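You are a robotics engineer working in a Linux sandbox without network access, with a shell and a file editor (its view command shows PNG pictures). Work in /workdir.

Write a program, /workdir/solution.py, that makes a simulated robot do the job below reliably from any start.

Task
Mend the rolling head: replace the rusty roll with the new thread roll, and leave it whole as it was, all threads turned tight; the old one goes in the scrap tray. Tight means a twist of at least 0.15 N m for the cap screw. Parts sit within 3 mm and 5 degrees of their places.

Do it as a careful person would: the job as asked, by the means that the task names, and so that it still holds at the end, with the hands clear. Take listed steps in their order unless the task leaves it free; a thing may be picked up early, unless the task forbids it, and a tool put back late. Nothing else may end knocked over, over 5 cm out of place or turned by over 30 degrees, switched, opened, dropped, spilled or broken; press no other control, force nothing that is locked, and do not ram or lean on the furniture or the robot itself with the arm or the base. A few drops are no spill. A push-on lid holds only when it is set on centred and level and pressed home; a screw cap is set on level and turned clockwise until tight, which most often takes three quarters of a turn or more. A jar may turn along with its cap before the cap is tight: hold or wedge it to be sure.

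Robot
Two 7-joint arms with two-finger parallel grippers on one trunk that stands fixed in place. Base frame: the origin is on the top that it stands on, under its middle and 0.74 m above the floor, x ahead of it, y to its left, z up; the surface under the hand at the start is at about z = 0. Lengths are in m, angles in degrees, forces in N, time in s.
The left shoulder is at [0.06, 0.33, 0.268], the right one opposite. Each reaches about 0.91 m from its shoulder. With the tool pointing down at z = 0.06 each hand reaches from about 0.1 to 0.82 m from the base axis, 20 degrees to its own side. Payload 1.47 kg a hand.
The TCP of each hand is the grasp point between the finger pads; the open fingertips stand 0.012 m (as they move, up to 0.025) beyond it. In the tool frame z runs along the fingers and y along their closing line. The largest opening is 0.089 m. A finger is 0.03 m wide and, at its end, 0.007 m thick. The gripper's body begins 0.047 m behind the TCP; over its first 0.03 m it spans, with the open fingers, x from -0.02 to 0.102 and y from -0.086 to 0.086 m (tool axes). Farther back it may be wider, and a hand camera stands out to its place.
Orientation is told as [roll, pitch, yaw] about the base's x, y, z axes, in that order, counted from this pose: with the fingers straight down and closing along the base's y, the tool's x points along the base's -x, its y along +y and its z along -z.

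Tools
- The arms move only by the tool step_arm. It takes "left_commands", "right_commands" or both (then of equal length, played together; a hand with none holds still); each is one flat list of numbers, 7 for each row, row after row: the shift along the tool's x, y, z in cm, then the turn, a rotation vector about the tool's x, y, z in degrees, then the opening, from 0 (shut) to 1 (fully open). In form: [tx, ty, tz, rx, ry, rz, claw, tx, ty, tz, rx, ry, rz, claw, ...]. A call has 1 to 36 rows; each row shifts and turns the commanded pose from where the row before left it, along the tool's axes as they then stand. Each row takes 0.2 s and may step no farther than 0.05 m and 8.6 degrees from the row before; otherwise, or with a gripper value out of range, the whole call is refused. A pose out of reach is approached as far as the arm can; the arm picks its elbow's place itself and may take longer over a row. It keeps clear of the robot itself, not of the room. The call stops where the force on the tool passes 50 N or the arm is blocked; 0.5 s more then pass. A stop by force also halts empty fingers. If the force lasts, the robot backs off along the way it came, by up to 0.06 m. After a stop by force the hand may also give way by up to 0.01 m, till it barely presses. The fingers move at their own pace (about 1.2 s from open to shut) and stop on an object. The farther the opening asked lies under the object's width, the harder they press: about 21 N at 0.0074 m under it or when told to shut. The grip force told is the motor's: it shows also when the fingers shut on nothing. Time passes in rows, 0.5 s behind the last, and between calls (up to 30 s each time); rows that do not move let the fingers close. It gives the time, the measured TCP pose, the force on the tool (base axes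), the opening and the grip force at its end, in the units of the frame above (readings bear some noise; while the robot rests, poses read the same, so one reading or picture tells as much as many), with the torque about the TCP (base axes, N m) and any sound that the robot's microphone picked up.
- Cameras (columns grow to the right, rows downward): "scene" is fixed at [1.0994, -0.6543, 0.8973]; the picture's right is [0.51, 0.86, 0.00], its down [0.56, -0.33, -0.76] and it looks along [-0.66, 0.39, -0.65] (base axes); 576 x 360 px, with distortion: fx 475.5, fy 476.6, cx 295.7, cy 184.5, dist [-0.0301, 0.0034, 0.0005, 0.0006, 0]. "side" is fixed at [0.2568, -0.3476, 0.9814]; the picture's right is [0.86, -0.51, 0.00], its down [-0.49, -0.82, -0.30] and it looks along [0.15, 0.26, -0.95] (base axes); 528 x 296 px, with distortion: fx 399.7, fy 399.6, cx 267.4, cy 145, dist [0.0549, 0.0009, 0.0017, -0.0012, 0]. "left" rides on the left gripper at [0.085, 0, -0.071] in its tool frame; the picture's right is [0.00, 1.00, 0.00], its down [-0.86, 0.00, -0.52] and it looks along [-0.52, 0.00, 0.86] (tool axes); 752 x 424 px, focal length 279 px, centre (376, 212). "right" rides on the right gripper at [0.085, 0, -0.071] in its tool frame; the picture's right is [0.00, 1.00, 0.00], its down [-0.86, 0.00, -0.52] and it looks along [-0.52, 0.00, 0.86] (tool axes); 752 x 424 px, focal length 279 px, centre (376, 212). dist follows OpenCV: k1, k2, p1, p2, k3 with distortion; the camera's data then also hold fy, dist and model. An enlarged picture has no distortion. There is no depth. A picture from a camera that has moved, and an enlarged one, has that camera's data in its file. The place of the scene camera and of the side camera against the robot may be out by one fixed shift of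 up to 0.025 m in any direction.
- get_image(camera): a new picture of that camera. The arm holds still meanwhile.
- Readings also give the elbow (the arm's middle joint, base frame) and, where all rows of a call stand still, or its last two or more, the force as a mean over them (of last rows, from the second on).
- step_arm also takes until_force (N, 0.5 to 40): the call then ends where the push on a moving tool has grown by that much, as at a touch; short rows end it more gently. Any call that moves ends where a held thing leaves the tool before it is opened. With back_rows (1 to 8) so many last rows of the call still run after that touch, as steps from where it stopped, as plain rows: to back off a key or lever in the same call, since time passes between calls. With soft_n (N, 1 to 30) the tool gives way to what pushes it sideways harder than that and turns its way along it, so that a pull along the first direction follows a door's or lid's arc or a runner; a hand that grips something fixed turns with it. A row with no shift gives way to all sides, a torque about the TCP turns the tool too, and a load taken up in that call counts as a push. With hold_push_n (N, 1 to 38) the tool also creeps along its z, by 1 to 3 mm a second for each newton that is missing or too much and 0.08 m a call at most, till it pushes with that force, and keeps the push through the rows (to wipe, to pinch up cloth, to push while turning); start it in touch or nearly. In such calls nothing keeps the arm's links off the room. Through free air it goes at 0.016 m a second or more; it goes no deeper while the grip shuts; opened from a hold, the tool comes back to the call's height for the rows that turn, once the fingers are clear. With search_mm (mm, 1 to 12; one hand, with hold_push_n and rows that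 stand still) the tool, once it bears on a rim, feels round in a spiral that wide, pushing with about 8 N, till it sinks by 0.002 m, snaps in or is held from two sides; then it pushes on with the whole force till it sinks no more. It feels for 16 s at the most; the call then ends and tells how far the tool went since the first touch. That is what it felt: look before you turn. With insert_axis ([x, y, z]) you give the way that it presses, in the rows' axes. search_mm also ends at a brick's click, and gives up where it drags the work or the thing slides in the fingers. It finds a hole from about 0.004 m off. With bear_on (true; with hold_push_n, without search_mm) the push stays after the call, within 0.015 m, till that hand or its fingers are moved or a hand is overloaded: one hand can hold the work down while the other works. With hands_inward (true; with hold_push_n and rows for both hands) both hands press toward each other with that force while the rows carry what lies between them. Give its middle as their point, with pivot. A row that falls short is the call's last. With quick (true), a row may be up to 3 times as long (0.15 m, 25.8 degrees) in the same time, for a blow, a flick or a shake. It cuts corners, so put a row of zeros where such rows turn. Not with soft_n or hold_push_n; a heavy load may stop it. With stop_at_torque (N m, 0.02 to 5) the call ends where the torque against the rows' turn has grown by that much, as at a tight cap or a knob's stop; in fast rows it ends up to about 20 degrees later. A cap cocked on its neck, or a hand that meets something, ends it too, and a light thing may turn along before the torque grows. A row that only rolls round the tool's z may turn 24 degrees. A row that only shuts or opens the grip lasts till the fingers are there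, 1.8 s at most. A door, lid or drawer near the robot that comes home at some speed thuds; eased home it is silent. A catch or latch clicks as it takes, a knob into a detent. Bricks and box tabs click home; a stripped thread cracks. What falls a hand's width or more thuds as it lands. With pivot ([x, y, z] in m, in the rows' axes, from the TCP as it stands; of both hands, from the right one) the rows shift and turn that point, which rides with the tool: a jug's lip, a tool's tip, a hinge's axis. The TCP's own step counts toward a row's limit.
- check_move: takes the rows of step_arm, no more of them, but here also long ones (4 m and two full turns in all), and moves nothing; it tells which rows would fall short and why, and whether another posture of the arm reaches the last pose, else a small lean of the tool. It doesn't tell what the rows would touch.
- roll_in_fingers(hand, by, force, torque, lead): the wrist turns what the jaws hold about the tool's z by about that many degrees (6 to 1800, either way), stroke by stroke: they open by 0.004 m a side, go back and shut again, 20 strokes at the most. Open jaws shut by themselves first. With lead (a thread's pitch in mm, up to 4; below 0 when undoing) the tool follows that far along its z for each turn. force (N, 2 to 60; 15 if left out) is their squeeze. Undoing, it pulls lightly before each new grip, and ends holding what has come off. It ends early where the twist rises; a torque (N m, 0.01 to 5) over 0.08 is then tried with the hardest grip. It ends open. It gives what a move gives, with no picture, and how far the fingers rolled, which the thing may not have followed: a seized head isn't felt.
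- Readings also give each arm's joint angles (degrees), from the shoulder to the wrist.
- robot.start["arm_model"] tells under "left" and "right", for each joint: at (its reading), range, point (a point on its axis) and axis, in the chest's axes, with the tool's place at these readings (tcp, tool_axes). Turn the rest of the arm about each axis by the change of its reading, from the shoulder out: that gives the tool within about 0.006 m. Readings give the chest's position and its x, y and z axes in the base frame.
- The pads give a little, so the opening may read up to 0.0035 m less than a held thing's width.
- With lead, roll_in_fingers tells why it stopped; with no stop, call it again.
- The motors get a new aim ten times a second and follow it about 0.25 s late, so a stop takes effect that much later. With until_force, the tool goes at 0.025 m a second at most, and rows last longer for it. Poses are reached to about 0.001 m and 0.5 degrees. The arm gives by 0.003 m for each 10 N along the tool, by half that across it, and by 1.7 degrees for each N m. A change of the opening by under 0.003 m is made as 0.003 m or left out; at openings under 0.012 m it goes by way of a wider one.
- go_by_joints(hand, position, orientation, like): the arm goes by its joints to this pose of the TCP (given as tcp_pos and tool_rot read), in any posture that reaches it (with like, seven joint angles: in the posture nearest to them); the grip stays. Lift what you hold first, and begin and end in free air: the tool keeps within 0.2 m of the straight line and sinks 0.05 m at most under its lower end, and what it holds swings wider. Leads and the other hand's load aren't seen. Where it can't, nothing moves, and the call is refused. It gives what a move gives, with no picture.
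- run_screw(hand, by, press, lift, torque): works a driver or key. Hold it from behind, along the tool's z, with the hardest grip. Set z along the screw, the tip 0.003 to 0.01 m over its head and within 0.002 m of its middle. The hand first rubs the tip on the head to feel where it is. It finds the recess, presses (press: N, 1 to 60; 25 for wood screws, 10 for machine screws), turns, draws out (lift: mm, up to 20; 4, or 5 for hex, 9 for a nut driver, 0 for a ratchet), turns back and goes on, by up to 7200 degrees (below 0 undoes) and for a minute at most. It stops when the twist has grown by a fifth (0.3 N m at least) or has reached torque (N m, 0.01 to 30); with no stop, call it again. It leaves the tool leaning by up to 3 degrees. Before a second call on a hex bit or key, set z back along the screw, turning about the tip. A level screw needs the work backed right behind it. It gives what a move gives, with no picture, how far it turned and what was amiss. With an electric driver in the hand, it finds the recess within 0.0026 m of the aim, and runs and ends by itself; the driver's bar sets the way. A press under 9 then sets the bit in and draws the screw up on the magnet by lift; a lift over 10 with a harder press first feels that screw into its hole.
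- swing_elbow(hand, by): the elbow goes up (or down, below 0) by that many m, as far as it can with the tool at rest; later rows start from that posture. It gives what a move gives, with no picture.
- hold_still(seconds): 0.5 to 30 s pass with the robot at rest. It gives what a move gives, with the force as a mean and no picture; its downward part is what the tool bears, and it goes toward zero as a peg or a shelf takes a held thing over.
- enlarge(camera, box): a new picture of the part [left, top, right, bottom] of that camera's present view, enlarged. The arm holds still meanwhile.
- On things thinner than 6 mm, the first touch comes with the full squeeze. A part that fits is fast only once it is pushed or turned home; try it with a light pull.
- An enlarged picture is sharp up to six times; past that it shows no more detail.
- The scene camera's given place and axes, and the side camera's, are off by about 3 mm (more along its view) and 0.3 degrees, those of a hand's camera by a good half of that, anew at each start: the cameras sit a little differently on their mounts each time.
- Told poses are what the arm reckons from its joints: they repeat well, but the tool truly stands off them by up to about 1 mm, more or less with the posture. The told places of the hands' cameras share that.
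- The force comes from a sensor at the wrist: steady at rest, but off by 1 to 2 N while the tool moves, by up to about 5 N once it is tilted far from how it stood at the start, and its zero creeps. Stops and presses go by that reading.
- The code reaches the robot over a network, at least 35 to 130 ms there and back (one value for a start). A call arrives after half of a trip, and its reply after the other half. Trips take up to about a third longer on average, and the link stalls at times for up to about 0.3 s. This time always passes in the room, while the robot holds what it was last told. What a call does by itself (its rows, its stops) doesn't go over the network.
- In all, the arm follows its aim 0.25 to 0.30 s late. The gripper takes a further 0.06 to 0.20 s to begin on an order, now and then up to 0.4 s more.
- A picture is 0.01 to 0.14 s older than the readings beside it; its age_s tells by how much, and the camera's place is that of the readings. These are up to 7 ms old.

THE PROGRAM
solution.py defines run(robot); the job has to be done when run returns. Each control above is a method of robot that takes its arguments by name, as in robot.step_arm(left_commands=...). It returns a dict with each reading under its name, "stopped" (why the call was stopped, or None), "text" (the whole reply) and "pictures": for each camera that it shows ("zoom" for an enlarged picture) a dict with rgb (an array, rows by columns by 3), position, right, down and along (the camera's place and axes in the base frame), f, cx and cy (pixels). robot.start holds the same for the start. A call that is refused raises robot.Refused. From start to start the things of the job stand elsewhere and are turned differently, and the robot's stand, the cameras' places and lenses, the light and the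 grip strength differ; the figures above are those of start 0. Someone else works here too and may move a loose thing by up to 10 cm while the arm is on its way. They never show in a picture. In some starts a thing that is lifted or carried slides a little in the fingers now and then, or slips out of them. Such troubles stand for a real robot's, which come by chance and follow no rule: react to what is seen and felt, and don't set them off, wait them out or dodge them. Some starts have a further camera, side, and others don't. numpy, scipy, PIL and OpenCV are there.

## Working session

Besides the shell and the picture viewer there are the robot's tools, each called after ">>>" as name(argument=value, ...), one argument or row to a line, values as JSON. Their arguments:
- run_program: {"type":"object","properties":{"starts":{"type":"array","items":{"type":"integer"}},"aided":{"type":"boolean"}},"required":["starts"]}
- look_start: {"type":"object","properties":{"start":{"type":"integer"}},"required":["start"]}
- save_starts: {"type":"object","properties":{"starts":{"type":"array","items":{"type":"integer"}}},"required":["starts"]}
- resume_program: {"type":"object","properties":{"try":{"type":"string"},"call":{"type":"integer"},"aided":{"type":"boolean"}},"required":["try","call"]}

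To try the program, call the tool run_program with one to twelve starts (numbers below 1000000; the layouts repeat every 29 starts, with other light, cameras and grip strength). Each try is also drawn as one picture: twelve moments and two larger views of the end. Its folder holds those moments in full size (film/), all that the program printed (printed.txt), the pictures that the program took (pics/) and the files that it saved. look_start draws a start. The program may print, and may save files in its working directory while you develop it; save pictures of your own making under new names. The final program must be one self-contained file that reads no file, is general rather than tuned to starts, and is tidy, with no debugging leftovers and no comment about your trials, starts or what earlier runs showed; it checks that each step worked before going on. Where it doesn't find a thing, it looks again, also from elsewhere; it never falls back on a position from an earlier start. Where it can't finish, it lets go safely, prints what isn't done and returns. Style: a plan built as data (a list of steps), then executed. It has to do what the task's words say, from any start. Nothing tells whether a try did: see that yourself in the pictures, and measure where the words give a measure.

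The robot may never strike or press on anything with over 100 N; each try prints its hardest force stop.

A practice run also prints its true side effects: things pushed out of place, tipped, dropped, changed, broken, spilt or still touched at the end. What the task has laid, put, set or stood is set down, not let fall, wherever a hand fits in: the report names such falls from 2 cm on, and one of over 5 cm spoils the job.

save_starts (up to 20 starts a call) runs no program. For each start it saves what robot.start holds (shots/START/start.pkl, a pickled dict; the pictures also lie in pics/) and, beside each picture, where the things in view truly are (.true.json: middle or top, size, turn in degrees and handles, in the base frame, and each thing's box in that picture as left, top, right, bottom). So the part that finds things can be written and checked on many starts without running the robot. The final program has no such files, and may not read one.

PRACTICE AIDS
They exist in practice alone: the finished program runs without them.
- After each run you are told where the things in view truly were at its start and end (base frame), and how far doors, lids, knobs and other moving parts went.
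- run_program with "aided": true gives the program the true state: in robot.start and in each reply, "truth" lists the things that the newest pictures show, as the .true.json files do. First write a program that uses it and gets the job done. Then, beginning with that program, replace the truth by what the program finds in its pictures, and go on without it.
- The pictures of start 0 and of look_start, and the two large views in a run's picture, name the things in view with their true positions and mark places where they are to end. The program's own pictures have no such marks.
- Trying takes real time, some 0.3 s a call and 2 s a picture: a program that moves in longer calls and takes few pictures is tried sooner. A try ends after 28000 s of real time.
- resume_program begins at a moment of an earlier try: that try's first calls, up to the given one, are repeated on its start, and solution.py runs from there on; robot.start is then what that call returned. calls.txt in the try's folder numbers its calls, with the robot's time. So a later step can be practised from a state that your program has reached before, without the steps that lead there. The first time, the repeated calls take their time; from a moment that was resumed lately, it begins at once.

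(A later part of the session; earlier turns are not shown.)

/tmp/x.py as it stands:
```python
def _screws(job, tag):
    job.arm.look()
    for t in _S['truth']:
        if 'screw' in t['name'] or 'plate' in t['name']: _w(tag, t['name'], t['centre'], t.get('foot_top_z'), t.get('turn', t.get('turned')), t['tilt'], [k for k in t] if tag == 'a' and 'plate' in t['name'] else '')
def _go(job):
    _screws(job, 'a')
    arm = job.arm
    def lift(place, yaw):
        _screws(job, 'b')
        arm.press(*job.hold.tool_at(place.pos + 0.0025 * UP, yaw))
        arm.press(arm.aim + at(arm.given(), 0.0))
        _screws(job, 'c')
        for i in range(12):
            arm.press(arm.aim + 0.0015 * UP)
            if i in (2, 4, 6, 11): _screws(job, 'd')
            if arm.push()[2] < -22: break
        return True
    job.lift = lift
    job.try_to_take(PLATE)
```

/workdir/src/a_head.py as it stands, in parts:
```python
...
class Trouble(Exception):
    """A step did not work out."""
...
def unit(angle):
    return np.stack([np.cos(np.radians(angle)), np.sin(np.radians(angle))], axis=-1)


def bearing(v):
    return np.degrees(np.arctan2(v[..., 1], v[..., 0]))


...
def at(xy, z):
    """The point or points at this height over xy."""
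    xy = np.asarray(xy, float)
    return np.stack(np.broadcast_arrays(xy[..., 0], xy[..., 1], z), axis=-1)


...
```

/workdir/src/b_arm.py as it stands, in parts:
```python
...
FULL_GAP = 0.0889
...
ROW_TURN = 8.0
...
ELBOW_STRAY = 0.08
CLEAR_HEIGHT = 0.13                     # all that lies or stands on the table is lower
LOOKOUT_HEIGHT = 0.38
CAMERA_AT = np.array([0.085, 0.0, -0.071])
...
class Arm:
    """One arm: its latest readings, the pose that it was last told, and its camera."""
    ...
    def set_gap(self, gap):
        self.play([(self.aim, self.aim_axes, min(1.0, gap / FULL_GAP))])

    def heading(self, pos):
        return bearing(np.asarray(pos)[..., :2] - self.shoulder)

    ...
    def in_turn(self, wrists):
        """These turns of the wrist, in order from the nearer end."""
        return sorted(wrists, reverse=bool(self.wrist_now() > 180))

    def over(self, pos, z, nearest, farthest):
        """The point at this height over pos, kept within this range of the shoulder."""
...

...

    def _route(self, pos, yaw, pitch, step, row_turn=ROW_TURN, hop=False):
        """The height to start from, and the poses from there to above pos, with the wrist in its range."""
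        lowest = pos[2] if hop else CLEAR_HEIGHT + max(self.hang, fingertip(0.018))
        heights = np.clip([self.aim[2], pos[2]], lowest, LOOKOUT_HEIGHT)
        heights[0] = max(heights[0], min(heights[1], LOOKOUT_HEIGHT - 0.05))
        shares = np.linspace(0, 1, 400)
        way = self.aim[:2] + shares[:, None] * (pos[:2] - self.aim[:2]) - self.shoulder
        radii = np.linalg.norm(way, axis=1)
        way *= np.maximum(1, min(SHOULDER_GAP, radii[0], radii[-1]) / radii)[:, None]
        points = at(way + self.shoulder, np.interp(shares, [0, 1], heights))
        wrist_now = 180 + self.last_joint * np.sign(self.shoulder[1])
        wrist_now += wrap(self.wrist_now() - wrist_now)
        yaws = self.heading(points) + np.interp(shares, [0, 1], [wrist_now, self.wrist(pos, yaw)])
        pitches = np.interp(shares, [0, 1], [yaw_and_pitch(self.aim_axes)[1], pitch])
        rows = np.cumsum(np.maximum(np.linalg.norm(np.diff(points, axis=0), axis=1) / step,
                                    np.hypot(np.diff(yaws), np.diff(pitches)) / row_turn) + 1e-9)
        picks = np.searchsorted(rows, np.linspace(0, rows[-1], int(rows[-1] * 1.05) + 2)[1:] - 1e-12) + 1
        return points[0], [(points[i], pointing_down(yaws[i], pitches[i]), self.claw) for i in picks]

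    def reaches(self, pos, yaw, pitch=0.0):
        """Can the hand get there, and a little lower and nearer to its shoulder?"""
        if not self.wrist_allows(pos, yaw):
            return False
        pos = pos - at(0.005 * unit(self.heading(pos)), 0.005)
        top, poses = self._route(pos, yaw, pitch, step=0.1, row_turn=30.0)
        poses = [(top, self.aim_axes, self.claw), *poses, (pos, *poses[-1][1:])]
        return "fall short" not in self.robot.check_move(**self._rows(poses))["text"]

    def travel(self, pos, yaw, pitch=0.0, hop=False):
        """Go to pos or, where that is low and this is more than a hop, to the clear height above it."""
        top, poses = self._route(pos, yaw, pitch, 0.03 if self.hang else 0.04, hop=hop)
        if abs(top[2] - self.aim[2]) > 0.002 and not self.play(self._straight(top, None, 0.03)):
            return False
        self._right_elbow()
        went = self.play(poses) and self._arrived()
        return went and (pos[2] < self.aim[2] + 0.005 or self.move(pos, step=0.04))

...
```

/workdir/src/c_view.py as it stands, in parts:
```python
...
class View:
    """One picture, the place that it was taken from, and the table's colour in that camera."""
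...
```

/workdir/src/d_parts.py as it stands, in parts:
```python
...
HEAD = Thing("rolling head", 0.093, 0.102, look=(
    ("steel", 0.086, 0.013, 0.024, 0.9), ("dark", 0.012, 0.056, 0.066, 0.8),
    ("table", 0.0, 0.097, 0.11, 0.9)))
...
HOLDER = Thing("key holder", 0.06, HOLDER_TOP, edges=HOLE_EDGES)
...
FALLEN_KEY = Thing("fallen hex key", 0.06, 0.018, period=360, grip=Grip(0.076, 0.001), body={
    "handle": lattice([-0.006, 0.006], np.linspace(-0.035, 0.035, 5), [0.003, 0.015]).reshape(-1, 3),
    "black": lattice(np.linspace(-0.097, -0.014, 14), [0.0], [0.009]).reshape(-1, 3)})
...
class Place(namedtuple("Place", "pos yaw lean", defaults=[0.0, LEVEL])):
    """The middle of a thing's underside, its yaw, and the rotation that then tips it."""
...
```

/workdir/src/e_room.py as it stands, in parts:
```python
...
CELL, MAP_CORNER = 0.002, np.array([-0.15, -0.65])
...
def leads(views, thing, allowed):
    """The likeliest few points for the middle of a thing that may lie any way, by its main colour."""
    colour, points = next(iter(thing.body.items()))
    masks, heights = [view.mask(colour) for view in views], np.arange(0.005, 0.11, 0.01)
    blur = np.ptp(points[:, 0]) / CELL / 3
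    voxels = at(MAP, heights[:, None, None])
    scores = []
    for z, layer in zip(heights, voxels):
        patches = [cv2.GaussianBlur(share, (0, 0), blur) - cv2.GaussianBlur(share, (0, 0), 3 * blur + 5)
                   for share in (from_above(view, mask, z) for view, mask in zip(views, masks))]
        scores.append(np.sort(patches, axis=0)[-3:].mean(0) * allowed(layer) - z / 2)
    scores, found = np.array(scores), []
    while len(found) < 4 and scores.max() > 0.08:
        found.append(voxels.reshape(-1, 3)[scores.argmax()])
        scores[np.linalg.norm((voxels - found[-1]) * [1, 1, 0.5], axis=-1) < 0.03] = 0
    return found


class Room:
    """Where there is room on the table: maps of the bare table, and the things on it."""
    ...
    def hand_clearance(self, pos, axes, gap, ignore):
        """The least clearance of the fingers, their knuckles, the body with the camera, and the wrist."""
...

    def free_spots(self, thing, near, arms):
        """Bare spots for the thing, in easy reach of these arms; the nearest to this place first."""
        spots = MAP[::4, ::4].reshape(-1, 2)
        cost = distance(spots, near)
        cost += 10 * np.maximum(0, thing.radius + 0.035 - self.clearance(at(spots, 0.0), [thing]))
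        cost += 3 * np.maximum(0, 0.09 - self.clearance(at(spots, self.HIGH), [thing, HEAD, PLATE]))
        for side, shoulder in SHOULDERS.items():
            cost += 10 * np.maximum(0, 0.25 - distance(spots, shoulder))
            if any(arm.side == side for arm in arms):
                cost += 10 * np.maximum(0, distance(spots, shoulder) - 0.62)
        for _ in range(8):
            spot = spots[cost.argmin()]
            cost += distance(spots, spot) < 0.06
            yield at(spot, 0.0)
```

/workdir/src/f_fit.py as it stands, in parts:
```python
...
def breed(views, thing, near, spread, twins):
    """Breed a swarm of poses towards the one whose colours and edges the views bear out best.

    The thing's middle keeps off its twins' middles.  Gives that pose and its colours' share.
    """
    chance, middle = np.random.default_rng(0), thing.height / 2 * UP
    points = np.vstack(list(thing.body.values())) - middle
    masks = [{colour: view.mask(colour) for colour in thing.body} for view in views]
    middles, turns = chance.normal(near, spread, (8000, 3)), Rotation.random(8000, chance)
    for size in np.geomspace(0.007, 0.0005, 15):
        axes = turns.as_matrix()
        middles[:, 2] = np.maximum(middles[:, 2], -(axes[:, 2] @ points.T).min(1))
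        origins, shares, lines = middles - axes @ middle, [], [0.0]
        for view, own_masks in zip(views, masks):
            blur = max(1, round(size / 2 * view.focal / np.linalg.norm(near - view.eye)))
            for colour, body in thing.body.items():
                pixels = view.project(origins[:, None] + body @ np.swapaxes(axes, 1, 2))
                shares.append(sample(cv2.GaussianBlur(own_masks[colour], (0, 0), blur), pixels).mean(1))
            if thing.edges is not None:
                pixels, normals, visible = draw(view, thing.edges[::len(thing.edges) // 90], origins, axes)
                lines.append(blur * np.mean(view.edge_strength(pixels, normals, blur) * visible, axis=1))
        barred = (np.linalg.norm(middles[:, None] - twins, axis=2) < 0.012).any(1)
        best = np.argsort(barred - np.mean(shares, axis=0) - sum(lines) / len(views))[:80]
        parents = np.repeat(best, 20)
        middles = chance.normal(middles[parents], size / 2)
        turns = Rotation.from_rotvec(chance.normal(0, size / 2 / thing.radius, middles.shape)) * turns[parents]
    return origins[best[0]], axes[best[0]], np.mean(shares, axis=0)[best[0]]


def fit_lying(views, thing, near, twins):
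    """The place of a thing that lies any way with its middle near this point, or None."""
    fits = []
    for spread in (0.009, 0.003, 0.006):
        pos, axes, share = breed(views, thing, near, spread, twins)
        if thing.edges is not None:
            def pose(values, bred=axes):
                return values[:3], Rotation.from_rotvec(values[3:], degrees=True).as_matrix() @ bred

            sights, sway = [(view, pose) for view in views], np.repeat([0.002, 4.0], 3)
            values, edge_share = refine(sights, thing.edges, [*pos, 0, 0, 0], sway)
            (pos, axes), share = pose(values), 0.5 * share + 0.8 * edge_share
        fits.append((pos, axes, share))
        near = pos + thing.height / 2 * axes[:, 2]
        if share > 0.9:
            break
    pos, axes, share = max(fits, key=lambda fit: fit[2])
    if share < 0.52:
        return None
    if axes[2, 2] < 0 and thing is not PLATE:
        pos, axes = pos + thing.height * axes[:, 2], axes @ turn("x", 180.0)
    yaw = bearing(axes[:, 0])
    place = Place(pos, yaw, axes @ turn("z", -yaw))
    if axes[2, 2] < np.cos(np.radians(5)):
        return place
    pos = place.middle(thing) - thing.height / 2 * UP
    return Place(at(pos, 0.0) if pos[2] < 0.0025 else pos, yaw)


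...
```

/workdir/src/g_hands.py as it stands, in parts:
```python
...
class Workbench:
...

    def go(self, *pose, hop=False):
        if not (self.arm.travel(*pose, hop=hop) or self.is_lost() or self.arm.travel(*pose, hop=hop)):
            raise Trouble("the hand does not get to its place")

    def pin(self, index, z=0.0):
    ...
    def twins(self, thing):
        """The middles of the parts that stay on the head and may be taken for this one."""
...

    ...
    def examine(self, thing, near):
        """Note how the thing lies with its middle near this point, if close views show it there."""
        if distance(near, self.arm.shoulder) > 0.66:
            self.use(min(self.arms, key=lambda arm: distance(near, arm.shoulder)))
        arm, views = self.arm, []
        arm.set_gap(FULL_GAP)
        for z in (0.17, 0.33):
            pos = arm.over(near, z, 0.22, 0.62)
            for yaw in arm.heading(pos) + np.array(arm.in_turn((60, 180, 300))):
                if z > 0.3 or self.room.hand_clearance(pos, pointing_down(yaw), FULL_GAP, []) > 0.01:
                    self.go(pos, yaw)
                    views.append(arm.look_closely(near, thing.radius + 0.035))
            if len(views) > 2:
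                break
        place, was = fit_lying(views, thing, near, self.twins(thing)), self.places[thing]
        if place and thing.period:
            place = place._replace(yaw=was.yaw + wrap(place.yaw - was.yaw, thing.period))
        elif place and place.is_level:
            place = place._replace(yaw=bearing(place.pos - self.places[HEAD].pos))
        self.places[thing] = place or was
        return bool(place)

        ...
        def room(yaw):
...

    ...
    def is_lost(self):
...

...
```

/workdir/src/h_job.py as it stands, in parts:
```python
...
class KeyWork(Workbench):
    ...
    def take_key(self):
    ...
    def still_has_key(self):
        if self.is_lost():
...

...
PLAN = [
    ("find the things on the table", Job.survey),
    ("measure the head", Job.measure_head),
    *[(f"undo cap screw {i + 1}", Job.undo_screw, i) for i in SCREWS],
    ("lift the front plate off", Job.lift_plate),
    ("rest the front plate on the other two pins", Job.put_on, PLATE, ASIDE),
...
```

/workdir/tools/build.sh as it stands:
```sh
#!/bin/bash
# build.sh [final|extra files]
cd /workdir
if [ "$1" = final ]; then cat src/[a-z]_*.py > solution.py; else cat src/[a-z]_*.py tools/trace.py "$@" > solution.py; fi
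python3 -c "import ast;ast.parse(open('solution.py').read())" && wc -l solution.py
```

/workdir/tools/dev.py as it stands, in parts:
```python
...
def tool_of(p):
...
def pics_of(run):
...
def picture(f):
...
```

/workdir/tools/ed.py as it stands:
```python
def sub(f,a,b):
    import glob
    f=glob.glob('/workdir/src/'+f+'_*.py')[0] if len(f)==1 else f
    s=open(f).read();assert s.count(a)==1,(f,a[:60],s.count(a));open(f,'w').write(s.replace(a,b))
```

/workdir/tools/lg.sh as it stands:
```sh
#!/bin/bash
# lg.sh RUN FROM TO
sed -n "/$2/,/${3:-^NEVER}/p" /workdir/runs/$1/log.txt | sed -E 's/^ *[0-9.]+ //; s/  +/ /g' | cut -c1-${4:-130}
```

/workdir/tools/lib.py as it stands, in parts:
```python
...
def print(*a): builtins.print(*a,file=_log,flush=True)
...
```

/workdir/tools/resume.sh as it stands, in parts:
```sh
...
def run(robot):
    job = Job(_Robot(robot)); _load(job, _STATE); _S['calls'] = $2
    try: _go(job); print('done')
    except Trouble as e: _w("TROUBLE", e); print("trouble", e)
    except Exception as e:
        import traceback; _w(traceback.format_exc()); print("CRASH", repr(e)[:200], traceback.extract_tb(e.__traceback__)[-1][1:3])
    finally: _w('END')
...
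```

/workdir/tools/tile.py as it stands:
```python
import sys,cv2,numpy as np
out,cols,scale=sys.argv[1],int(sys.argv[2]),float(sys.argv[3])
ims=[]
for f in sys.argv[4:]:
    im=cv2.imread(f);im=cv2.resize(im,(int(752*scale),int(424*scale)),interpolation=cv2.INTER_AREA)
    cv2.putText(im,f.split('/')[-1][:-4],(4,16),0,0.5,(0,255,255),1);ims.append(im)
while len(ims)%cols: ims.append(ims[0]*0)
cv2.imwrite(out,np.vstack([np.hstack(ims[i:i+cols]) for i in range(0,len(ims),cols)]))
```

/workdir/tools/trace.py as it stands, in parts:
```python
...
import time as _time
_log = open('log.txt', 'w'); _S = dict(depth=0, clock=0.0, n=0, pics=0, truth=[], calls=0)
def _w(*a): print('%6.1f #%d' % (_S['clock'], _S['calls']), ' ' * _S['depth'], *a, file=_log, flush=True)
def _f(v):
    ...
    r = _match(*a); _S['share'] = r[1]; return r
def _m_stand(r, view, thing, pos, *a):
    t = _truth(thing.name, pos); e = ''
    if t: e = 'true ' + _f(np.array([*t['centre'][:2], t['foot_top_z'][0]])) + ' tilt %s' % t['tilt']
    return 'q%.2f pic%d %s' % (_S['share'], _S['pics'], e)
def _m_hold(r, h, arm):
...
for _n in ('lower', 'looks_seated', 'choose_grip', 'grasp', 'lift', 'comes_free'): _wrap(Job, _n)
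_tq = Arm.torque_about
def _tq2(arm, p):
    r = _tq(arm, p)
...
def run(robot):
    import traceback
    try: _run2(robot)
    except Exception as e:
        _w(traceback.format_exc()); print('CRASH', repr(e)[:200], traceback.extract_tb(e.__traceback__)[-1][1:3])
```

```bash
cd /workdir && cat > tools/x_keydrop.py <<'E'
def _drop(job):
    job.arm.set_gap(0.05); job.arm.set_gap(0.0)
def _keytruth(job, tag):
    for t in _S['truth']:
        if 'key' in t['name']: _w(tag, t['centre'], t['foot_top_z'], t['yaw'], t['tilt'])
def _go(job):
    job.take_key()
    a, b = job.places[HOLDER].pos, job.places[HEAD].pos
    p = a + SHARE * (b - a) + at(SIDE * unit(bearing(b - a) + 90), 0.0)
    job.go(at(p, 0.2), job.arm.heading(p) + WR)
    _S['held'] = 'key'
    _drop(job); job.still_has_key()
    for name, action, *a in PLAN[17:]: action(job, *a)
E
(echo "SHARE, SIDE, WR = 0.45, 0.0, 200"; cat tools/x_keydrop.py) > /tmp/x.py; tools/resume.sh 029_start88 375 15 /tmp/x.py
```

```text
1990 solution.py
```

>>> resume_program(
  try="029_start88",
  call=375,
  aided=true,
)

```text
start 88: the program ran to its end; ended at 986 s after 35 calls; force stops 0; side effects: none; picture: runs/031_start88/film.png
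truly, at the start (base frame, m): thread roll middle [0.284, -0.291, 0.013], turned 11.0 degrees; bronze thrust washer middle [0.367, -0.199, 0.073], turned -45.0 degrees; thread roll middle [0.419, -0.185, 0.057], turned -45.0 degrees; bronze thrust washer middle [0.419, -0.185, 0.073], turned -45.0 degrees; thread roll middle [0.381, -0.147, 0.057], turned -45.0 degrees; bronze thrust washer middle [0.381, -0.147, 0.073], turned -45.0 degrees; front plate middle [0.383, -0.182, 0.089], turned -45.0 degrees; cap screw middle [0.367, -0.199, 0.082], turned -45.0 degrees; cap screw middle [0.419, -0.185, 0.082], turned -45.0 degrees; cap screw middle [0.381, -0.147, 0.082], turned -45.0 degrees; rusty roll middle [0.367, -0.199, 0.057], turned -45.0 degrees; scrap tray top [0.275, -0.078, 0.004], turned -145.0 degrees; leaflet middle [0.567, 0.018, 0.133], turned -47.0 degrees; tee handled hex key middle [0.555, -0.301, 0.058], turned -45.0 degrees; scrap tray middle [0.275, -0.078, 0.015], turned -145.0 degrees
truly, at the end (base frame, m): thread roll middle [0.367, -0.199, 0.057], turned 167.0 degrees; bronze thrust washer middle [0.367, -0.199, 0.073], turned -45.0 degrees; thread roll middle [0.419, -0.185, 0.057], turned -45.0 degrees; thread roll middle [0.381, -0.147, 0.057], turned -45.0 degrees; bronze thrust washer middle [0.381, -0.147, 0.073], turned -45.0 degrees; front plate middle [0.384, -0.182, 0.089], turned -45.0 degrees; cap screw middle [0.367, -0.199, 0.082], turned -12.0 degrees; cap screw middle [0.419, -0.185, 0.082], turned -7.0 degrees; cap screw middle [0.381, -0.147, 0.082], turned -11.0 degrees; rusty roll middle [0.277, -0.077, 0.017], turned 35.0 degrees; scrap tray top [0.275, -0.078, 0.004], turned -145.0 degrees; tee handled hex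 key middle [0.482, -0.269, 0.011], turned 87.0 degrees; leaflet middle [0.567, 0.018, 0.133], turned -47.0 degrees; scrap tray middle [0.275, -0.078, 0.015], turned -145.0 degrees
CRASH KeyError('share') (1906, '_m_stand')
```

```bash
cd /workdir && tools/lg.sh 031_start88 "== tighten" "END" 170 | head -90
```

```text
#391 == tighten cap screw 3
#391 > take_key 
#394 fit_oblong hex_key,[555.9 -300.5 180.0] -> None 
#394 > restore_key 
#394 > search fallen_hex_key
#403 leads (_,_,_,_),fallen_hex_key -> ([438.0 -296.0 15.0],[440.0 -238.0 15.0],[442.0 -268.0 35.0],[286.0 -64.0 15.0]) 
#403 > examine fallen_hex_key,[438.0 -296.0 15.0]
#410 Traceback (most recent call last):
 File "solution.py", line 1986, in run
 try: _go(job); print('done')
 ~~~^^^^^
 File "solution.py", line 1983, in _go
 for name, action, *a in PLAN[17:]: action(job, *a)
 ~~~~~~^^^^^^^^^
 File "solution.py", line 1954, in g
 _w('==', name); _save(job); return action(job, *a)
 ~~~~~~^^^^^^^^^
 File "solution.py", line 1722, in tighten_screw
 self.turn_with_key(index, DO_UP)
 ~~~~~~~~~~~~~~~~~~^^^^^^^^^^^^^^
 File "solution.py", line 1556, in turn_with_key
 self.ready_key()
 ~~~~~~~~~~~~~~^^
 File "solution.py", line 1516, in ready_key
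 self.take_key()
 ~~~~~~~~~~~~~^^
 File "solution.py", line 1893, in g
 try: r = fn(*a, **k)
 ~~^^^^^^^^^
 File "solution.py", line 1370, in take_key
 place = self.find_key()
 File "solution.py", line 1364, in find_key
 self.restore_key()
 ~~~~~~~~~~~~~~~~^^
 File "solution.py", line 1893, in g
 try: r = fn(*a, **k)
 ~~^^^^^^^^^
 File "solution.py", line 1453, in restore_key
 self.search(FALLEN_KEY)
 ~~~~~~~~~~~^^^^^^^^^^^^
 File "solution.py", line 1893, in g
 try: r = fn(*a, **k)
 ~~^^^^^^^^^
 File "solution.py", line 1081, in search
 or self.follow_up(thing, self.look_around(arm.over(place.pos, 0.33, 0.25, 0.55)))
 ~~~~~~~~~~~~~~^^^^^^^^^^^^^^^^^^^^^^^^^^^^^^^^^^^^^^^^^^^^^^^^^^^^^^^^^^^^^^^^
 File "solution.py", line 1075, in follow_up
 return any(self.examine(thing, point) for point in points)
 File "solution.py", line 1075, in <genexpr>
 return any(self.examine(thing, point) for point in points)
 ~~~~~~~~~~~~^^^^^^^^^^^^^^
 File "solution.py", line 1893, in g
 try: r = fn(*a, **k)
 ~~^^^^^^^^^
 File "solution.py", line 1060, in examine
 place, was = fit_lying(views, thing, near, self.twins(thing)), self.places[thing]
 ~~~~~~~~~^^^^^^^^^^^^^^^^^^^^^^^^^^^^^^^^^^^^^^^
 File "solution.py", line 1895, in g
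 if not enter or r is not None: _w(name, '' if enter else args, '->', _f(r), more(r, *a) if more else '')
 ~~~~^^^^^^^
 File "solution.py", line 1924, in <lambda>
 _wrap(None, 'fit_lying', more=lambda r, views, thing, near, tw: _m_stand(r, None, thing, near))
 ~~~~~~~~^^^^^^^^^^^^^^^^^^^^^^
 File "solution.py", line 1906, in _m_stand
 return 'q%.2f pic%d %s' % (_S['share'], _S['pics'], e)
 ~~^^^^^^^^^
KeyError: 'share'

#410 END
```

```bash
cd /workdir && python3 - <<'E'
exec(open('tools/ed.py').read())
sub('tools/trace.py', "truth=[], calls=0)", "truth=[], calls=0, share=0)")
sub('tools/trace.py', "def _m_stand(r, view, thing, pos, *a):", """_breed = breed
def breed(*a):
    r = _breed(*a); _S['share'] = r[2]; return r
def _m_stand(r, view, thing, pos, *a):""")
sub('tools/trace.py', "+ ' tilt %s' % t['tilt']\n", "+ ' tilt %s yaw %s' % (t['tilt'], t['yaw'])\n")
sub('tools/trace.py', "_w(traceback.format_exc()); print('CRASH'", "_w(traceback.format_exc()[-500:]); print('CRASH'")
sub('tools/resume.sh', "_w(traceback.format_exc());", "_w(traceback.format_exc()[-500:]);")
E
tools/resume.sh 029_start88 375 15 /tmp/x.py
```

```text
1993 solution.py
```

>>> resume_program(
  try="029_start88",
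  call=375,
  aided=true,
)

```text
start 88: the program ran to its end; ended at 1391 s after 269 calls; force stops 0; side effects: none; picture: runs/032_start88/film.png
truly, at the start (base frame, m): thread roll middle [0.284, -0.291, 0.013], turned 11.0 degrees; bronze thrust washer middle [0.367, -0.199, 0.073], turned -45.0 degrees; thread roll middle [0.419, -0.185, 0.057], turned -45.0 degrees; bronze thrust washer middle [0.419, -0.185, 0.073], turned -45.0 degrees; thread roll middle [0.381, -0.147, 0.057], turned -45.0 degrees; bronze thrust washer middle [0.381, -0.147, 0.073], turned -45.0 degrees; front plate middle [0.383, -0.182, 0.089], turned -45.0 degrees; cap screw middle [0.367, -0.199, 0.082], turned -45.0 degrees; cap screw middle [0.419, -0.185, 0.082], turned -45.0 degrees; cap screw middle [0.381, -0.147, 0.082], turned -45.0 degrees; rusty roll middle [0.367, -0.199, 0.057], turned -45.0 degrees; scrap tray top [0.275, -0.078, 0.004], turned -145.0 degrees; leaflet middle [0.567, 0.018, 0.133], turned -47.0 degrees; tee handled hex key middle [0.555, -0.301, 0.058], turned -45.0 degrees; scrap tray middle [0.275, -0.078, 0.015], turned -145.0 degrees
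truly, at the end (base frame, m): thread roll middle [0.367, -0.199, 0.057], turned 167.0 degrees; thread roll middle [0.419, -0.185, 0.057], turned -45.0 degrees; bronze thrust washer middle [0.419, -0.185, 0.073], turned -45.0 degrees; thread roll middle [0.381, -0.147, 0.057], turned -45.0 degrees; bronze thrust washer middle [0.381, -0.147, 0.073], turned -45.0 degrees; front plate middle [0.384, -0.182, 0.089], turned -45.0 degrees; cap screw middle [0.367, -0.199, 0.082], turned -12.0 degrees; cap screw middle [0.419, -0.185, 0.082], turned -7.0 degrees; cap screw middle [0.381, -0.147, 0.082], turned -11.0 degrees; rusty roll middle [0.277, -0.077, 0.017], turned 35.0 degrees; scrap tray top [0.275, -0.078, 0.004], turned -145.0 degrees; tee handled hex key middle [0.457, -0.385, 0.009], turned 114.0 degrees; scrap tray middle [0.275, -0.078, 0.015], turned -145.0 degrees; leaflet middle [0.567, 0.018, 0.133], turned -47.0 degrees
trouble the fallen hex key cannot be picked up
```

```bash
cd /workdir && tools/lg.sh 032_start88 "== tighten" "END" 170 | head -90
```

```text
#391 == tighten cap screw 3
#391 > take_key 
#394 fit_oblong hex_key,[555.6 -300.9 180.0] -> None 
#394 > restore_key 
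#394 > search fallen_hex_key
#403 leads (_,_,_,_),fallen_hex_key -> ([440.0 -336.0 15.0],[474.0 -382.0 15.0],[460.0 -356.0 35.0],[292.0 -68.0 25.0]) 
#403 > examine fallen_hex_key,[440.0 -336.0 15.0]
#413 fit_lying (_,_,_,_),fallen_hex_key,[440.0 -336.0 15.0] -> P([460.5 -355.9 0.8],-142.8,lean32>-144) q0.99 pic11 true [490.0 -334.0 0.0] tilt 107 yaw 126.0
#413 examine -> True 
#413 > lay_key_anew 
#413 > try_to_take fallen_hex_key
#414 choose_grip fallen_hex_key -> (37.24,-20) 
#418 feel [456.2 -359.0 22.1] miss [-0.3 -0.4 -0.3] dF [-0.2 -0.2 1. ] gap 88.7 elb 0.01
#419 grasp fallen_hex_key,37.24,-20,0.0889 -> True 
#420 feel [456.2 -359.0 37.1] miss [-0.5 0.4 -0.1] dF [-0.1 -0.1 0.3] gap 76.0 elb 0.00
#420 lift P([460.5 -355.9 0.8],-142.8,lean32>-144),37.24 -> True 
#420 try_to_take -> True 
#420 > set_aside 
#420 > try_to_set_down [418.0 -402.0 0.0],(313.6,348.6,383.6)
#425 feel [423.9 -399.5 33.2] miss [1.8 -0.3 1.4] dF [-1.1 -0.2 3.7] gap 76.0 elb 0.00
#426 feel [423.9 -399.5 19.7] miss [1.6 -0.3 1.3] dF [-0.3 -0.6 3.8] gap 76.0 elb 0.00
#426 lower [418.0 -402.0 0.0],383.6,0.012 -> -0.0001781 
#428 try_to_set_down -> True 
#428 > examine fallen_hex_key,[418.0 -402.0 9.0]
#436 fit_lying (_,_,_),fallen_hex_key,[418.0 -402.0 9.0] -> P([418.4 -401.6 0.7],-156.6,lean6>107) q0.99 pic14 true [459.0 -384.0 0.0] tilt 90 yaw 113.0
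#436 examine -> True 
#436 > lay_key_anew 
#436 > try_to_take fallen_hex_key
#437 choose_grip fallen_hex_key -> (383.4,0.6277) 
#441 feel [418.2 -400.6 18.6] miss [-0.0 -1.0 0.4] dF [ 0. 0.1 -0.3] gap 88.7 elb -0.00
#442 grasp fallen_hex_key,383.4,0.6277,0.0889 -> True 
#443 feel [418.2 -400.6 33.6] miss [-0.7 -1.0 0.1] dF [ 0.1 0. -0.7] gap 76.0 elb -0.00
#443 lift P([418.4 -401.6 0.7],203.4,lean6>107),383.4 -> True 
#443 try_to_take -> True 
#443 > set_aside 
#443 > try_to_set_down [418.0 -402.0 0.0],(313.6,348.6,383.6)
#448 feel [418.2 -403.7 30.4] miss [-0.7 -0.3 0.4] dF [0.2 0.5 0.3] gap 76.0 elb -0.00
#449 feel [418.2 -403.7 16.9] miss [0.2 -0.1 2.0] dF [-0.8 0.9 3.5] gap 76.0 elb -0.00
#449 lower [418.0 -402.0 0.0],383.6,0.012 -> 0.0004857 
#451 try_to_set_down -> True 
#451 > examine fallen_hex_key,[418.0 -402.0 9.0]
#459 fit_lying (_,_,_),fallen_hex_key,[418.0 -402.0 9.0] -> P([419.0 -403.5 0.5],-156.6,lean6>109) q0.99 pic17 true [459.0 -386.0 0.0] tilt 90 yaw 113.0
#459 examine -> True 
#459 > lay_key_anew 
#459 > try_to_take fallen_hex_key
#460 choose_grip fallen_hex_key -> (383.4,0.4634) 
#464 feel [418.8 -402.6 18.4] miss [-1.0 0.3 0.3] dF [0.1 0. 0.3] gap 88.7 elb -0.00
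#465 grasp fallen_hex_key,383.4,0.4634,0.0889 -> True 
#466 feel [418.8 -402.6 33.4] miss [-1.2 0.4 -0.2] dF [ 0. 0.2 -0.1] gap 76.0 elb -0.00
#466 lift P([419.0 -403.5 0.5],203.4,lean6>109),383.4 -> True 
#466 try_to_take -> True 
#466 > set_aside 
#466 > try_to_set_down [418.0 -402.0 0.0],(313.6,348.6,383.6)
#471 feel [417.4 -402.4 30.5] miss [-0.5 0.6 0.5] dF [ 0.5 -0.1 -0.2] gap 76.0 elb 0.00
#472 feel [417.4 -402.4 17.0] miss [-0.1 0.2 2.0] dF [-1.1 0.2 4.7] gap 76.0 elb 0.00
#472 lower [418.0 -402.0 0.0],383.6,0.012 -> 0.0005163 
#474 try_to_set_down -> True 
#474 > examine fallen_hex_key,[418.0 -402.0 9.0]
#482 fit_lying (_,_,_),fallen_hex_key,[418.0 -402.0 9.0] -> P([418.3 -401.0 0.4],-156.5,lean5>103) q0.99 pic20 true [458.0 -384.0 0.0] tilt 90 yaw 113.0
#482 examine -> True 
#482 > lay_key_anew 
#482 > try_to_take fallen_hex_key
#483 choose_grip fallen_hex_key -> (383.5,0.9623) 
#487 feel [418.2 -400.1 18.3] miss [-0.0 0.2 0.4] dF [-0.1 -0.4 0.1] gap 88.7 elb 0.00
#488 grasp fallen_hex_key,383.5,0.9623,0.0889 -> True 
#489 feel [418.2 -400.1 33.3] miss [-0.6 0.3 0.6] dF [-0.1 -0.2 -0.8] gap 76.0 elb 0.00
#489 lift P([418.3 -401.0 0.4],203.5,lean5>103),383.5 -> True 
#489 try_to_take -> True 
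#489 > set_aside 
#489 > try_to_set_down [418.0 -402.0 0.0],(313.6,348.6,383.6)
#494 feel [418.5 -402.7 30.7] miss [0.1 0.4 -0.1] dF [0.4 0.3 0. ] gap 76.0 elb 0.00
#495 feel [418.5 -402.7 17.2] miss [0.4 0.4 1.7] dF [-1. 0.3 3.2] gap 76.0 elb 0.00
#495 lower [418.0 -402.0 0.0],383.6,0.012 -> 0.0002084 
#497 try_to_set_down -> True 
#497 > examine fallen_hex_key,[418.0 -402.0 9.0]
#505 fit_lying (_,_,_),fallen_hex_key,[418.0 -402.0 9.0] -> P([418.0 -402.1 1.0],-156.5,lean6>106) q0.99 pic23 true [458.0 -385.0 0.0] tilt 90 yaw 114.0
#505 examine -> True 
#505 > lay_key_anew 
#505 > try_to_take fallen_hex_key
#506 choose_grip fallen_hex_key -> (383.5,0.7889) 
#510 feel [417.8 -401.0 18.9] miss [-0.1 -0.3 0.2] dF [ 0. 0.1 -0.2] gap 88.7 elb 0.00
#511 grasp fallen_hex_key,383.5,0.7889,0.0889 -> True 
#512 feel [417.8 -401.0 33.9] miss [-0.8 -0.2 0.4] dF [ 0. 0. -0.6] gap 76.0 elb 0.00
#512 lift P([418.0 -402.1 1.0],203.5,lean6>106),383.5 -> True 
#512 try_to_take -> True 
#512 > set_aside 
#512 > try_to_set_down [418.0 -402.0 0.0],(313.6,348.6,383.6)
#517 feel [418.5 -403.3 30.7] miss [-0.5 -0.7 -0.1] dF [ 0.4 -0.1 0.3] gap 76.0 elb 0.00
#518 feel [418.5 -403.3 17.2] miss [0.3 -0.4 2.9] dF [-1.5 -0.1 5.8] gap 76.0 elb 0.00
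#518 lower [418.0 -402.0 0.0],383.6,0.012 -> 0.00137 
```

```bash
cd /workdir && python3 - <<'E'
exec(open('tools/ed.py').read())
sub('f', "    if axes[2, 2] < np.cos(np.radians(5)):\n", "    if axes[2, 2] < np.cos(np.radians(12 if thing.edges is None else 5)):\n")
sub('f', "    return Place(at(pos, 0.0) if pos[2] < 0.0025 else pos, yaw)", "    return Place(at(pos, 0.0) if pos[2] < 0.003 else pos, yaw)")
E
tools/resume.sh 029_start88 375 15 /tmp/x.py
```

```text
1993 solution.py
```

>>> resume_program(
  try="029_start88",
  call=375,
  aided=true,
)

```text
start 88: the program ran to its end; ended at 989 s after 38 calls; force stops 0; side effects: none; picture: runs/033_start88/film.png
truly, at the start (base frame, m): thread roll middle [0.284, -0.291, 0.013], turned 11.0 degrees; bronze thrust washer middle [0.367, -0.199, 0.073], turned -45.0 degrees; thread roll middle [0.419, -0.185, 0.057], turned -45.0 degrees; bronze thrust washer middle [0.419, -0.185, 0.073], turned -45.0 degrees; thread roll middle [0.381, -0.147, 0.057], turned -45.0 degrees; bronze thrust washer middle [0.381, -0.147, 0.073], turned -45.0 degrees; front plate middle [0.383, -0.182, 0.089], turned -45.0 degrees; cap screw middle [0.367, -0.199, 0.082], turned -45.0 degrees; cap screw middle [0.419, -0.185, 0.082], turned -45.0 degrees; cap screw middle [0.381, -0.147, 0.082], turned -45.0 degrees; rusty roll middle [0.367, -0.199, 0.057], turned -45.0 degrees; scrap tray top [0.275, -0.078, 0.004], turned -145.0 degrees; leaflet middle [0.567, 0.018, 0.133], turned -47.0 degrees; tee handled hex key middle [0.555, -0.301, 0.058], turned -45.0 degrees; scrap tray middle [0.275, -0.078, 0.015], turned -145.0 degrees
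truly, at the end (base frame, m): thread roll middle [0.367, -0.199, 0.057], turned 167.0 degrees; bronze thrust washer middle [0.367, -0.199, 0.073], turned -45.0 degrees; thread roll middle [0.419, -0.185, 0.057], turned -45.0 degrees; bronze thrust washer middle [0.419, -0.185, 0.073], turned -45.0 degrees; thread roll middle [0.381, -0.147, 0.057], turned -45.0 degrees; bronze thrust washer middle [0.381, -0.147, 0.073], turned -45.0 degrees; front plate middle [0.384, -0.182, 0.089], turned -45.0 degrees; cap screw middle [0.367, -0.199, 0.082], turned -12.0 degrees; cap screw middle [0.419, -0.185, 0.082], turned -7.0 degrees; cap screw middle [0.381, -0.147, 0.082], turned -11.0 degrees; rusty roll middle [0.277, -0.077, 0.017], turned 35.0 degrees; scrap tray top [0.275, -0.078, 0.004], turned -145.0 degrees; tee handled hex key middle [0.62, -0.263, 0.009], turned 167.0 degrees; leaflet middle [0.568, 0.019, 0.133], turned -47.0 degrees
CRASH TypeError('reshape() takes exactly 1 argument (0 given)') (318, 'sample')
```

```bash
cd /workdir && tools/lg.sh 033_start88 "== tighten" "END" 160 | head -70
```

```text
#391 == tighten cap screw 3
#391 > take_key 
#394 fit_oblong hex_key,[556.1 -300.7 180.0] -> None 
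#394 > restore_key 
#394 > search fallen_hex_key
#403 leads (_,_,_,_),fallen_hex_key -> ([602.0 -214.0 5.0],[660.0 -228.0 5.0],[632.0 -222.0 25.0],[290.0 -68.0 25.0]) 
#403 > examine fallen_hex_key,[602.0 -214.0 5.0]
#413 fit_lying (_,_,_,_),fallen_hex_key,[602.0 -214.0 5.0] -> P([622.3 -218.4 35.3],-106.9,lean80>162) q0.71 pic11 true [620.0 -263.0 0.0] tilt 90 yaw 167.0
#413 examine -> True 
#413 > topple_key P([622.3 -218.4 35.3],-106.9,lean80>162)
#413 lf.clear))
 File "solution.py", line 665, in <genexpr>
 room = np.where(points[..., 2] < self.HIGH - 0.01, *(sample(self.clear[z], cells) for z in self.clear))
 ~~~~~~^^^^^^^^^^^^^^^^^^^^^^
 File "solution.py", line 318, in sample
 return values[:len(flat)].reshape(*pixels.shape[:-1], *image.shape[2:])
 ~~~~~~~~~~~~~~~~~~~~~~~~~~^^^^^^^^^^^^^^^^^^^^^^^^^^^^^^^^^^^^^^
TypeError: reshape() takes exactly 1 argument (0 given)

#413 END
```

```bash
cd /workdir && python3 - <<'E'
exec(open('tools/ed.py').read())
sub('c', "reshape(*pixels.shape[:-1], *image.shape[2:])", "reshape(pixels.shape[:-1] + image.shape[2:])")
E
ls runs/033_start88/pics | tail -6; python3 tools/tile.py view/t.png 2 0.75 $(ls runs/033_start88/pics/*zoom*.png | tail -4)
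```

```text
461_zoom.json
461_zoom.png
463_zoom.json
463_zoom.png
465_zoom.json
465_zoom.png
```

View /workdir/view/t.png

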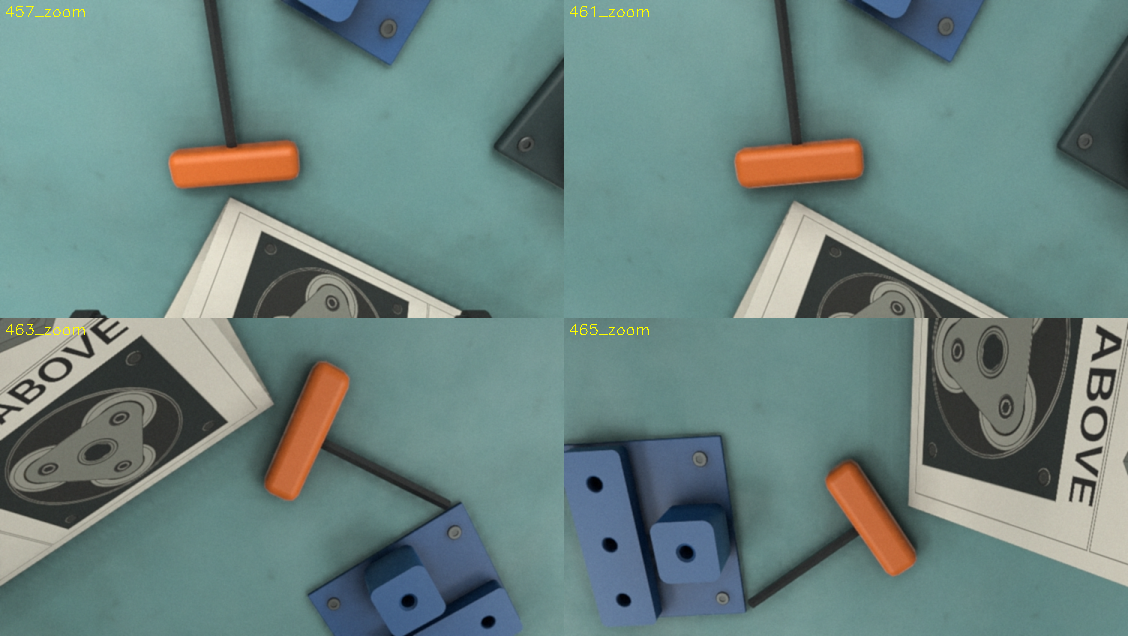

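```bash
cd /workdir && python3 - <<'E'
exec(open('tools/ed.py').read())
sub('e', "    blur = np.ptp(points[:, 0]) / CELL / 3\n", "    blur = 0.7 * np.linalg.norm(points.std(0)) / CELL\n")
sub('f', '''    for spread in (0.009, 0.003, 0.006):
        pos, axes, share = breed(views, thing, near, spread, twins)''', '''    for spread in (0.009, 0.003, 0.006):
        pos, axes, share = breed(views, thing, near, spread * max(1.0, thing.radius / 0.03), twins)''')
E
cat > /tmp/t3.py <<'E'
exec(open('/workdir/tools/dev.py').read())
import zlib,base64
def state(run,call):
    return pickle.loads(zlib.decompress(base64.b64decode(open(f'/workdir/runs/{run}/state_{call}.txt').read())))
def views(run,ns,st):
    a=[d for d,s in zip(st['arms'],('left','right')) if s==st['arm']][0]
    out=[]
    for n in ns:
        p=picture(pics_of(run)[n]);pos,R=tool_of(p);out.append(View(p,pos+R@a['camera_at'],a['table_colour']))
    return out
if __name__=='__main__':
  st=state('029_start88',375)
  for run in ('031_start88','032_start88','033_start88'):
    fs=pics_of(run); i=[n for n,f in enumerate(fs) if f and 'zoom' in f and int(os.path.basename(f).split('_')[0])>440][:4]
    wide=views(run,range(i[0]-4,i[0]),st); t=time.time()
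    L=leads(wide,FALLEN_KEY,lambda p:np.ones(p.shape[:-1])); print(run,np.round(L,3),time.time()-t)
    close=views(run,i[:3] if run=='031_start88' else i,st)
    for d in ([0,0,0],[0.02,0.01,0],[-0.02,0.02,0.01]):
        t=time.time(); p=fit_lying(close,FALLEN_KEY,L[0]+d,np.zeros((1,3))); print(p and (np.round(p.pos*1e3,1),round(p.yaw,1),np.round(p.axis,2)),round(time.time()-t,1))
E
python3 /tmp/t3.py
```

```text
031_start88 [[ 0.272 -0.068  0.005]
 [ 0.438 -0.266  0.005]
 [ 0.292 -0.086  0.035]
 [ 0.74  -0.65   0.105]] 3.899242639541626
None 2.0
None 2.1
None 1.4
032_start88 [[ 0.272 -0.068  0.005]
 [ 0.456 -0.36   0.005]
 [ 0.292 -0.086  0.035]
 [ 0.46  -0.338  0.045]] 3.112147092819214
None 1.8
None 2.6
None 3.0
033_start88 [[ 0.272 -0.068  0.005]
 [ 0.63  -0.22   0.005]
 [ 0.292 -0.086  0.035]
 [ 0.604 -0.222  0.035]] 4.147119760513306
None 2.2
None 2.6
None 2.6
```

```bash
cd /workdir && python3 - <<'E'
exec(open('tools/ed.py').read())
sub('e', "    blur = 0.7 * np.linalg.norm(points.std(0)) / CELL\n", "    blur = np.ptp(points[:, 0]) / CELL / 3\n")
sub('/tmp/t3.py', "for d in ([0,0,0],[0.02,0.01,0],[-0.02,0.02,0.01]):", "for d in L:")
sub('/tmp/t3.py', "L[0]+d", "d")
E
python3 /tmp/t3.py
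```

```text
031_start88 [[ 0.436 -0.296  0.005]
 [ 0.438 -0.238  0.015]
 [ 0.44  -0.27   0.035]
 [ 0.286 -0.062  0.015]] 2.616746187210083
(array([ 437.2, -268.6,   10. ]), np.float64(176.7), array([0.13, 0.33, 0.93])) 0.6
(array([ 437.5, -266.4,    6.4]), np.float64(178.1), array([0., 0., 1.])) 1.1
(array([ 436.7, -267.9,    6. ]), np.float64(177.5), array([0.08, 0.22, 0.97])) 0.6
None 1.6
032_start88 [[ 0.44  -0.336  0.005]
 [ 0.474 -0.38   0.015]
 [ 0.458 -0.356  0.035]
 [ 0.292 -0.068  0.025]] 2.671318531036377
(array([ 4.580e+02, -3.572e+02, -1.000e-01]), np.float64(-143.6), array([-0.19, -0.19,  0.96])) 0.9
(array([ 453.7, -357.9,   10.9]), np.float64(-141.9), array([ 0.24, -0.3 ,  0.92])) 1.0
(array([ 4.581e+02, -3.573e+02, -1.000e-01]), np.float64(-143.7), array([-0.18, -0.18,  0.97])) 1.0
None 2.7
033_start88 [[ 0.602 -0.214  0.005]
 [ 0.66  -0.226  0.005]
 [ 0.63  -0.222  0.035]
 [ 0.29  -0.068  0.025]] 2.6864354610443115
(array([ 629. , -220.4,    0. ]), np.float64(76.9), array([0., 0., 1.])) 0.9
(array([ 629. , -220.9,    3.1]), np.float64(77.7), array([0., 0., 1.])) 1.0
(array([ 628.8, -220.7,    0. ]), np.float64(77.5), array([0., 0., 1.])) 2.9
None 2.6
```

```bash
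cd /workdir && python3 - <<'E'
exec(open('tools/ed.py').read())
sub('f', '''        best = np.argsort(barred - np.mean(shares, axis=0) - sum(lines) / len(views))[:80]
''', '''        best = np.argsort(barred + 4 * middles[:, 2] - np.mean(shares, axis=0) - sum(lines) / len(views))[:80]
''')
sub('f', '''    The thing's middle keeps off its twins' middles.  Gives that pose and its colours' share.
''', '''    Of two poses that are borne out alike the lower wins, and none lies on one of the thing's twins.
    Gives that pose and its colours' share.
''')
sub('g', '''        for z in (0.17, 0.33):
            pos = arm.over(near, z, 0.22, 0.62)
            for yaw in arm.heading(pos) + np.array(arm.in_turn((60, 180, 300))):
''', '''        for z, back in ((0.17, 0.0), (0.33, 0.09)):
            for yaw in arm.heading(near) + np.array(arm.in_turn((60, 180, 300))):
                pos = arm.over(near[:2] - back * unit(yaw), z, 0.22, 0.62)
''')
sub('g', '''    def go(self, *pose, hop=False):
        if not (self.arm.travel(*pose, hop=hop) or self.is_lost() or self.arm.travel(*pose, hop=hop)):
            raise Trouble("the hand does not get to its place")
''', '''    def go(self, pos, yaw, pitch=0.0, hop=False):
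        """Bring the hand to pos or to the clear height above it, over the top of anything tall."""
        arm = self.arm
        if self.room and not hop and not self.room.lets_pass(arm.route(pos, yaw, pitch)[1]):
            arm.travel(at(pos, min(TALL + max(arm.hang, 0.03), LOOKOUT_HEIGHT)), yaw, pitch)
        if not any(arm.travel(pos, yaw, pitch, hop) or self.is_lost() for _ in range(2)):
            raise Trouble("the hand does not get to its place")
''')
sub('e', '''    def free_spots(self''', '''    def lets_pass(self, poses):
        """Is the way through these poses clear of tall things, or as clear as its ends?"""
        rooms = [self.hand_clearance(pos, axes, FULL_GAP, self.places) if pos[2] < TALL else 1.0
                 for pos, axes, _ in poses]
        return min(rooms) >= min(0.01, rooms[0], rooms[-1])

    def free_spots(self''')
sub('b', "CLEAR_HEIGHT = 0.13                     # all that lies or stands on the table is lower\n",
 "CLEAR_HEIGHT = 0.13                     # the things of the job are all lower\nTALL = 0.29                             # and so is whatever else stands on the table\n")
sub('b', "    def _route(self, pos, yaw, pitch, step, row_turn=ROW_TURN, hop=False):", "    def route(self, pos, yaw, pitch, step=0.04, row_turn=ROW_TURN, hop=False):")
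sub('b', "self._route(pos, yaw, pitch, step=0.1", "self.route(pos, yaw, pitch, step=0.1")
sub('b', "self._route(pos, yaw, pitch, 0.03", "self.route(pos, yaw, pitch, 0.03")
sub('tools/trace.py', "_tq = Arm.torque_about\n", """_lp = Room.lets_pass
def _lp2(room, poses):
    r = _lp(room, poses)
    if not r: _w('! detour', _f(poses[0][0]), _f(poses[-1][0]))
    return r
Room.lets_pass = _lp2
_tq = Arm.torque_about
""")
E
python3 /tmp/t3.py; tools/resume.sh 029_start88 375 15 /tmp/x.py
```

```text
031_start88 [[ 0.436 -0.296  0.005]
 [ 0.438 -0.238  0.015]
 [ 0.44  -0.27   0.035]
 [ 0.286 -0.062  0.015]] 2.961657762527466
(array([ 437.8, -265.1,    0. ]), np.float64(177.2), array([0., 0., 1.])) 0.5
(array([ 437.2, -265.7,    3.3]), np.float64(177.5), array([0., 0., 1.])) 0.6
(array([ 437.6, -265.1,    0. ]), np.float64(177.1), array([0., 0., 1.])) 0.6
None 2.6
032_start88 [[ 0.44  -0.336  0.005]
 [ 0.474 -0.38   0.015]
 [ 0.458 -0.356  0.035]
 [ 0.292 -0.068  0.025]] 3.050812005996704
(array([ 458.1, -357.5,   -1.3]), np.float64(-143.8), array([-0.2 , -0.15,  0.97])) 1.2
(array([ 458.6, -357.8,   -1.3]), np.float64(-143.4), array([-0.21, -0.15,  0.97])) 0.8
(array([ 458.3, -357.4,   -1.3]), np.float64(-143.4), array([-0.21, -0.16,  0.97])) 0.8
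None 2.3
033_start88 [[ 0.602 -0.214  0.005]
 [ 0.66  -0.226  0.005]
 [ 0.63  -0.222  0.035]
 [ 0.29  -0.068  0.025]] 2.404996871948242
(array([ 628.8, -220.2,    0. ]), np.float64(77.4), array([0., 0., 1.])) 1.7
(array([ 627.5, -219.9,    4.6]), np.float64(76.9), array([ 0.17, -0.14,  0.98])) 0.8
(array([ 629.1, -220.2,    0. ]), np.float64(77.2), array([0., 0., 1.])) 1.7
None 2.5
2011 solution.py
```

>>> resume_program(
  try="029_start88",
  call=375,
  aided=true,
)

```text
start 88: the program ran to its end; ended at 1321 s after 249 calls; force stops 0; side effects: none; picture: runs/034_start88/film.png
truly, at the start (base frame, m): thread roll middle [0.284, -0.291, 0.013], turned 11.0 degrees; bronze thrust washer middle [0.367, -0.199, 0.073], turned -45.0 degrees; thread roll middle [0.419, -0.185, 0.057], turned -45.0 degrees; bronze thrust washer middle [0.419, -0.185, 0.073], turned -45.0 degrees; thread roll middle [0.381, -0.147, 0.057], turned -45.0 degrees; bronze thrust washer middle [0.381, -0.147, 0.073], turned -45.0 degrees; front plate middle [0.383, -0.182, 0.089], turned -45.0 degrees; cap screw middle [0.367, -0.199, 0.082], turned -45.0 degrees; cap screw middle [0.419, -0.185, 0.082], turned -45.0 degrees; cap screw middle [0.381, -0.147, 0.082], turned -45.0 degrees; rusty roll middle [0.367, -0.199, 0.057], turned -45.0 degrees; scrap tray top [0.275, -0.078, 0.004], turned -145.0 degrees; leaflet middle [0.567, 0.018, 0.133], turned -47.0 degrees; tee handled hex key middle [0.555, -0.301, 0.058], turned -45.0 degrees; scrap tray middle [0.275, -0.078, 0.015], turned -145.0 degrees
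truly, at the end (base frame, m): thread roll middle [0.367, -0.199, 0.057], turned 167.0 degrees; bronze thrust washer middle [0.367, -0.199, 0.073], turned -45.0 degrees; thread roll middle [0.419, -0.185, 0.057], turned -45.0 degrees; bronze thrust washer middle [0.419, -0.185, 0.073], turned -45.0 degrees; thread roll middle [0.381, -0.147, 0.057], turned -45.0 degrees; bronze thrust washer middle [0.381, -0.147, 0.073], turned -45.0 degrees; front plate middle [0.384, -0.182, 0.089], turned -45.0 degrees; cap screw middle [0.367, -0.199, 0.082], turned -12.0 degrees; cap screw middle [0.419, -0.185, 0.082], turned -7.0 degrees; cap screw middle [0.381, -0.147, 0.082], turned -16.0 degrees; rusty roll middle [0.277, -0.077, 0.017], turned 35.0 degrees; scrap tray top [0.275, -0.078, 0.004], turned -145.0 degrees
done
```

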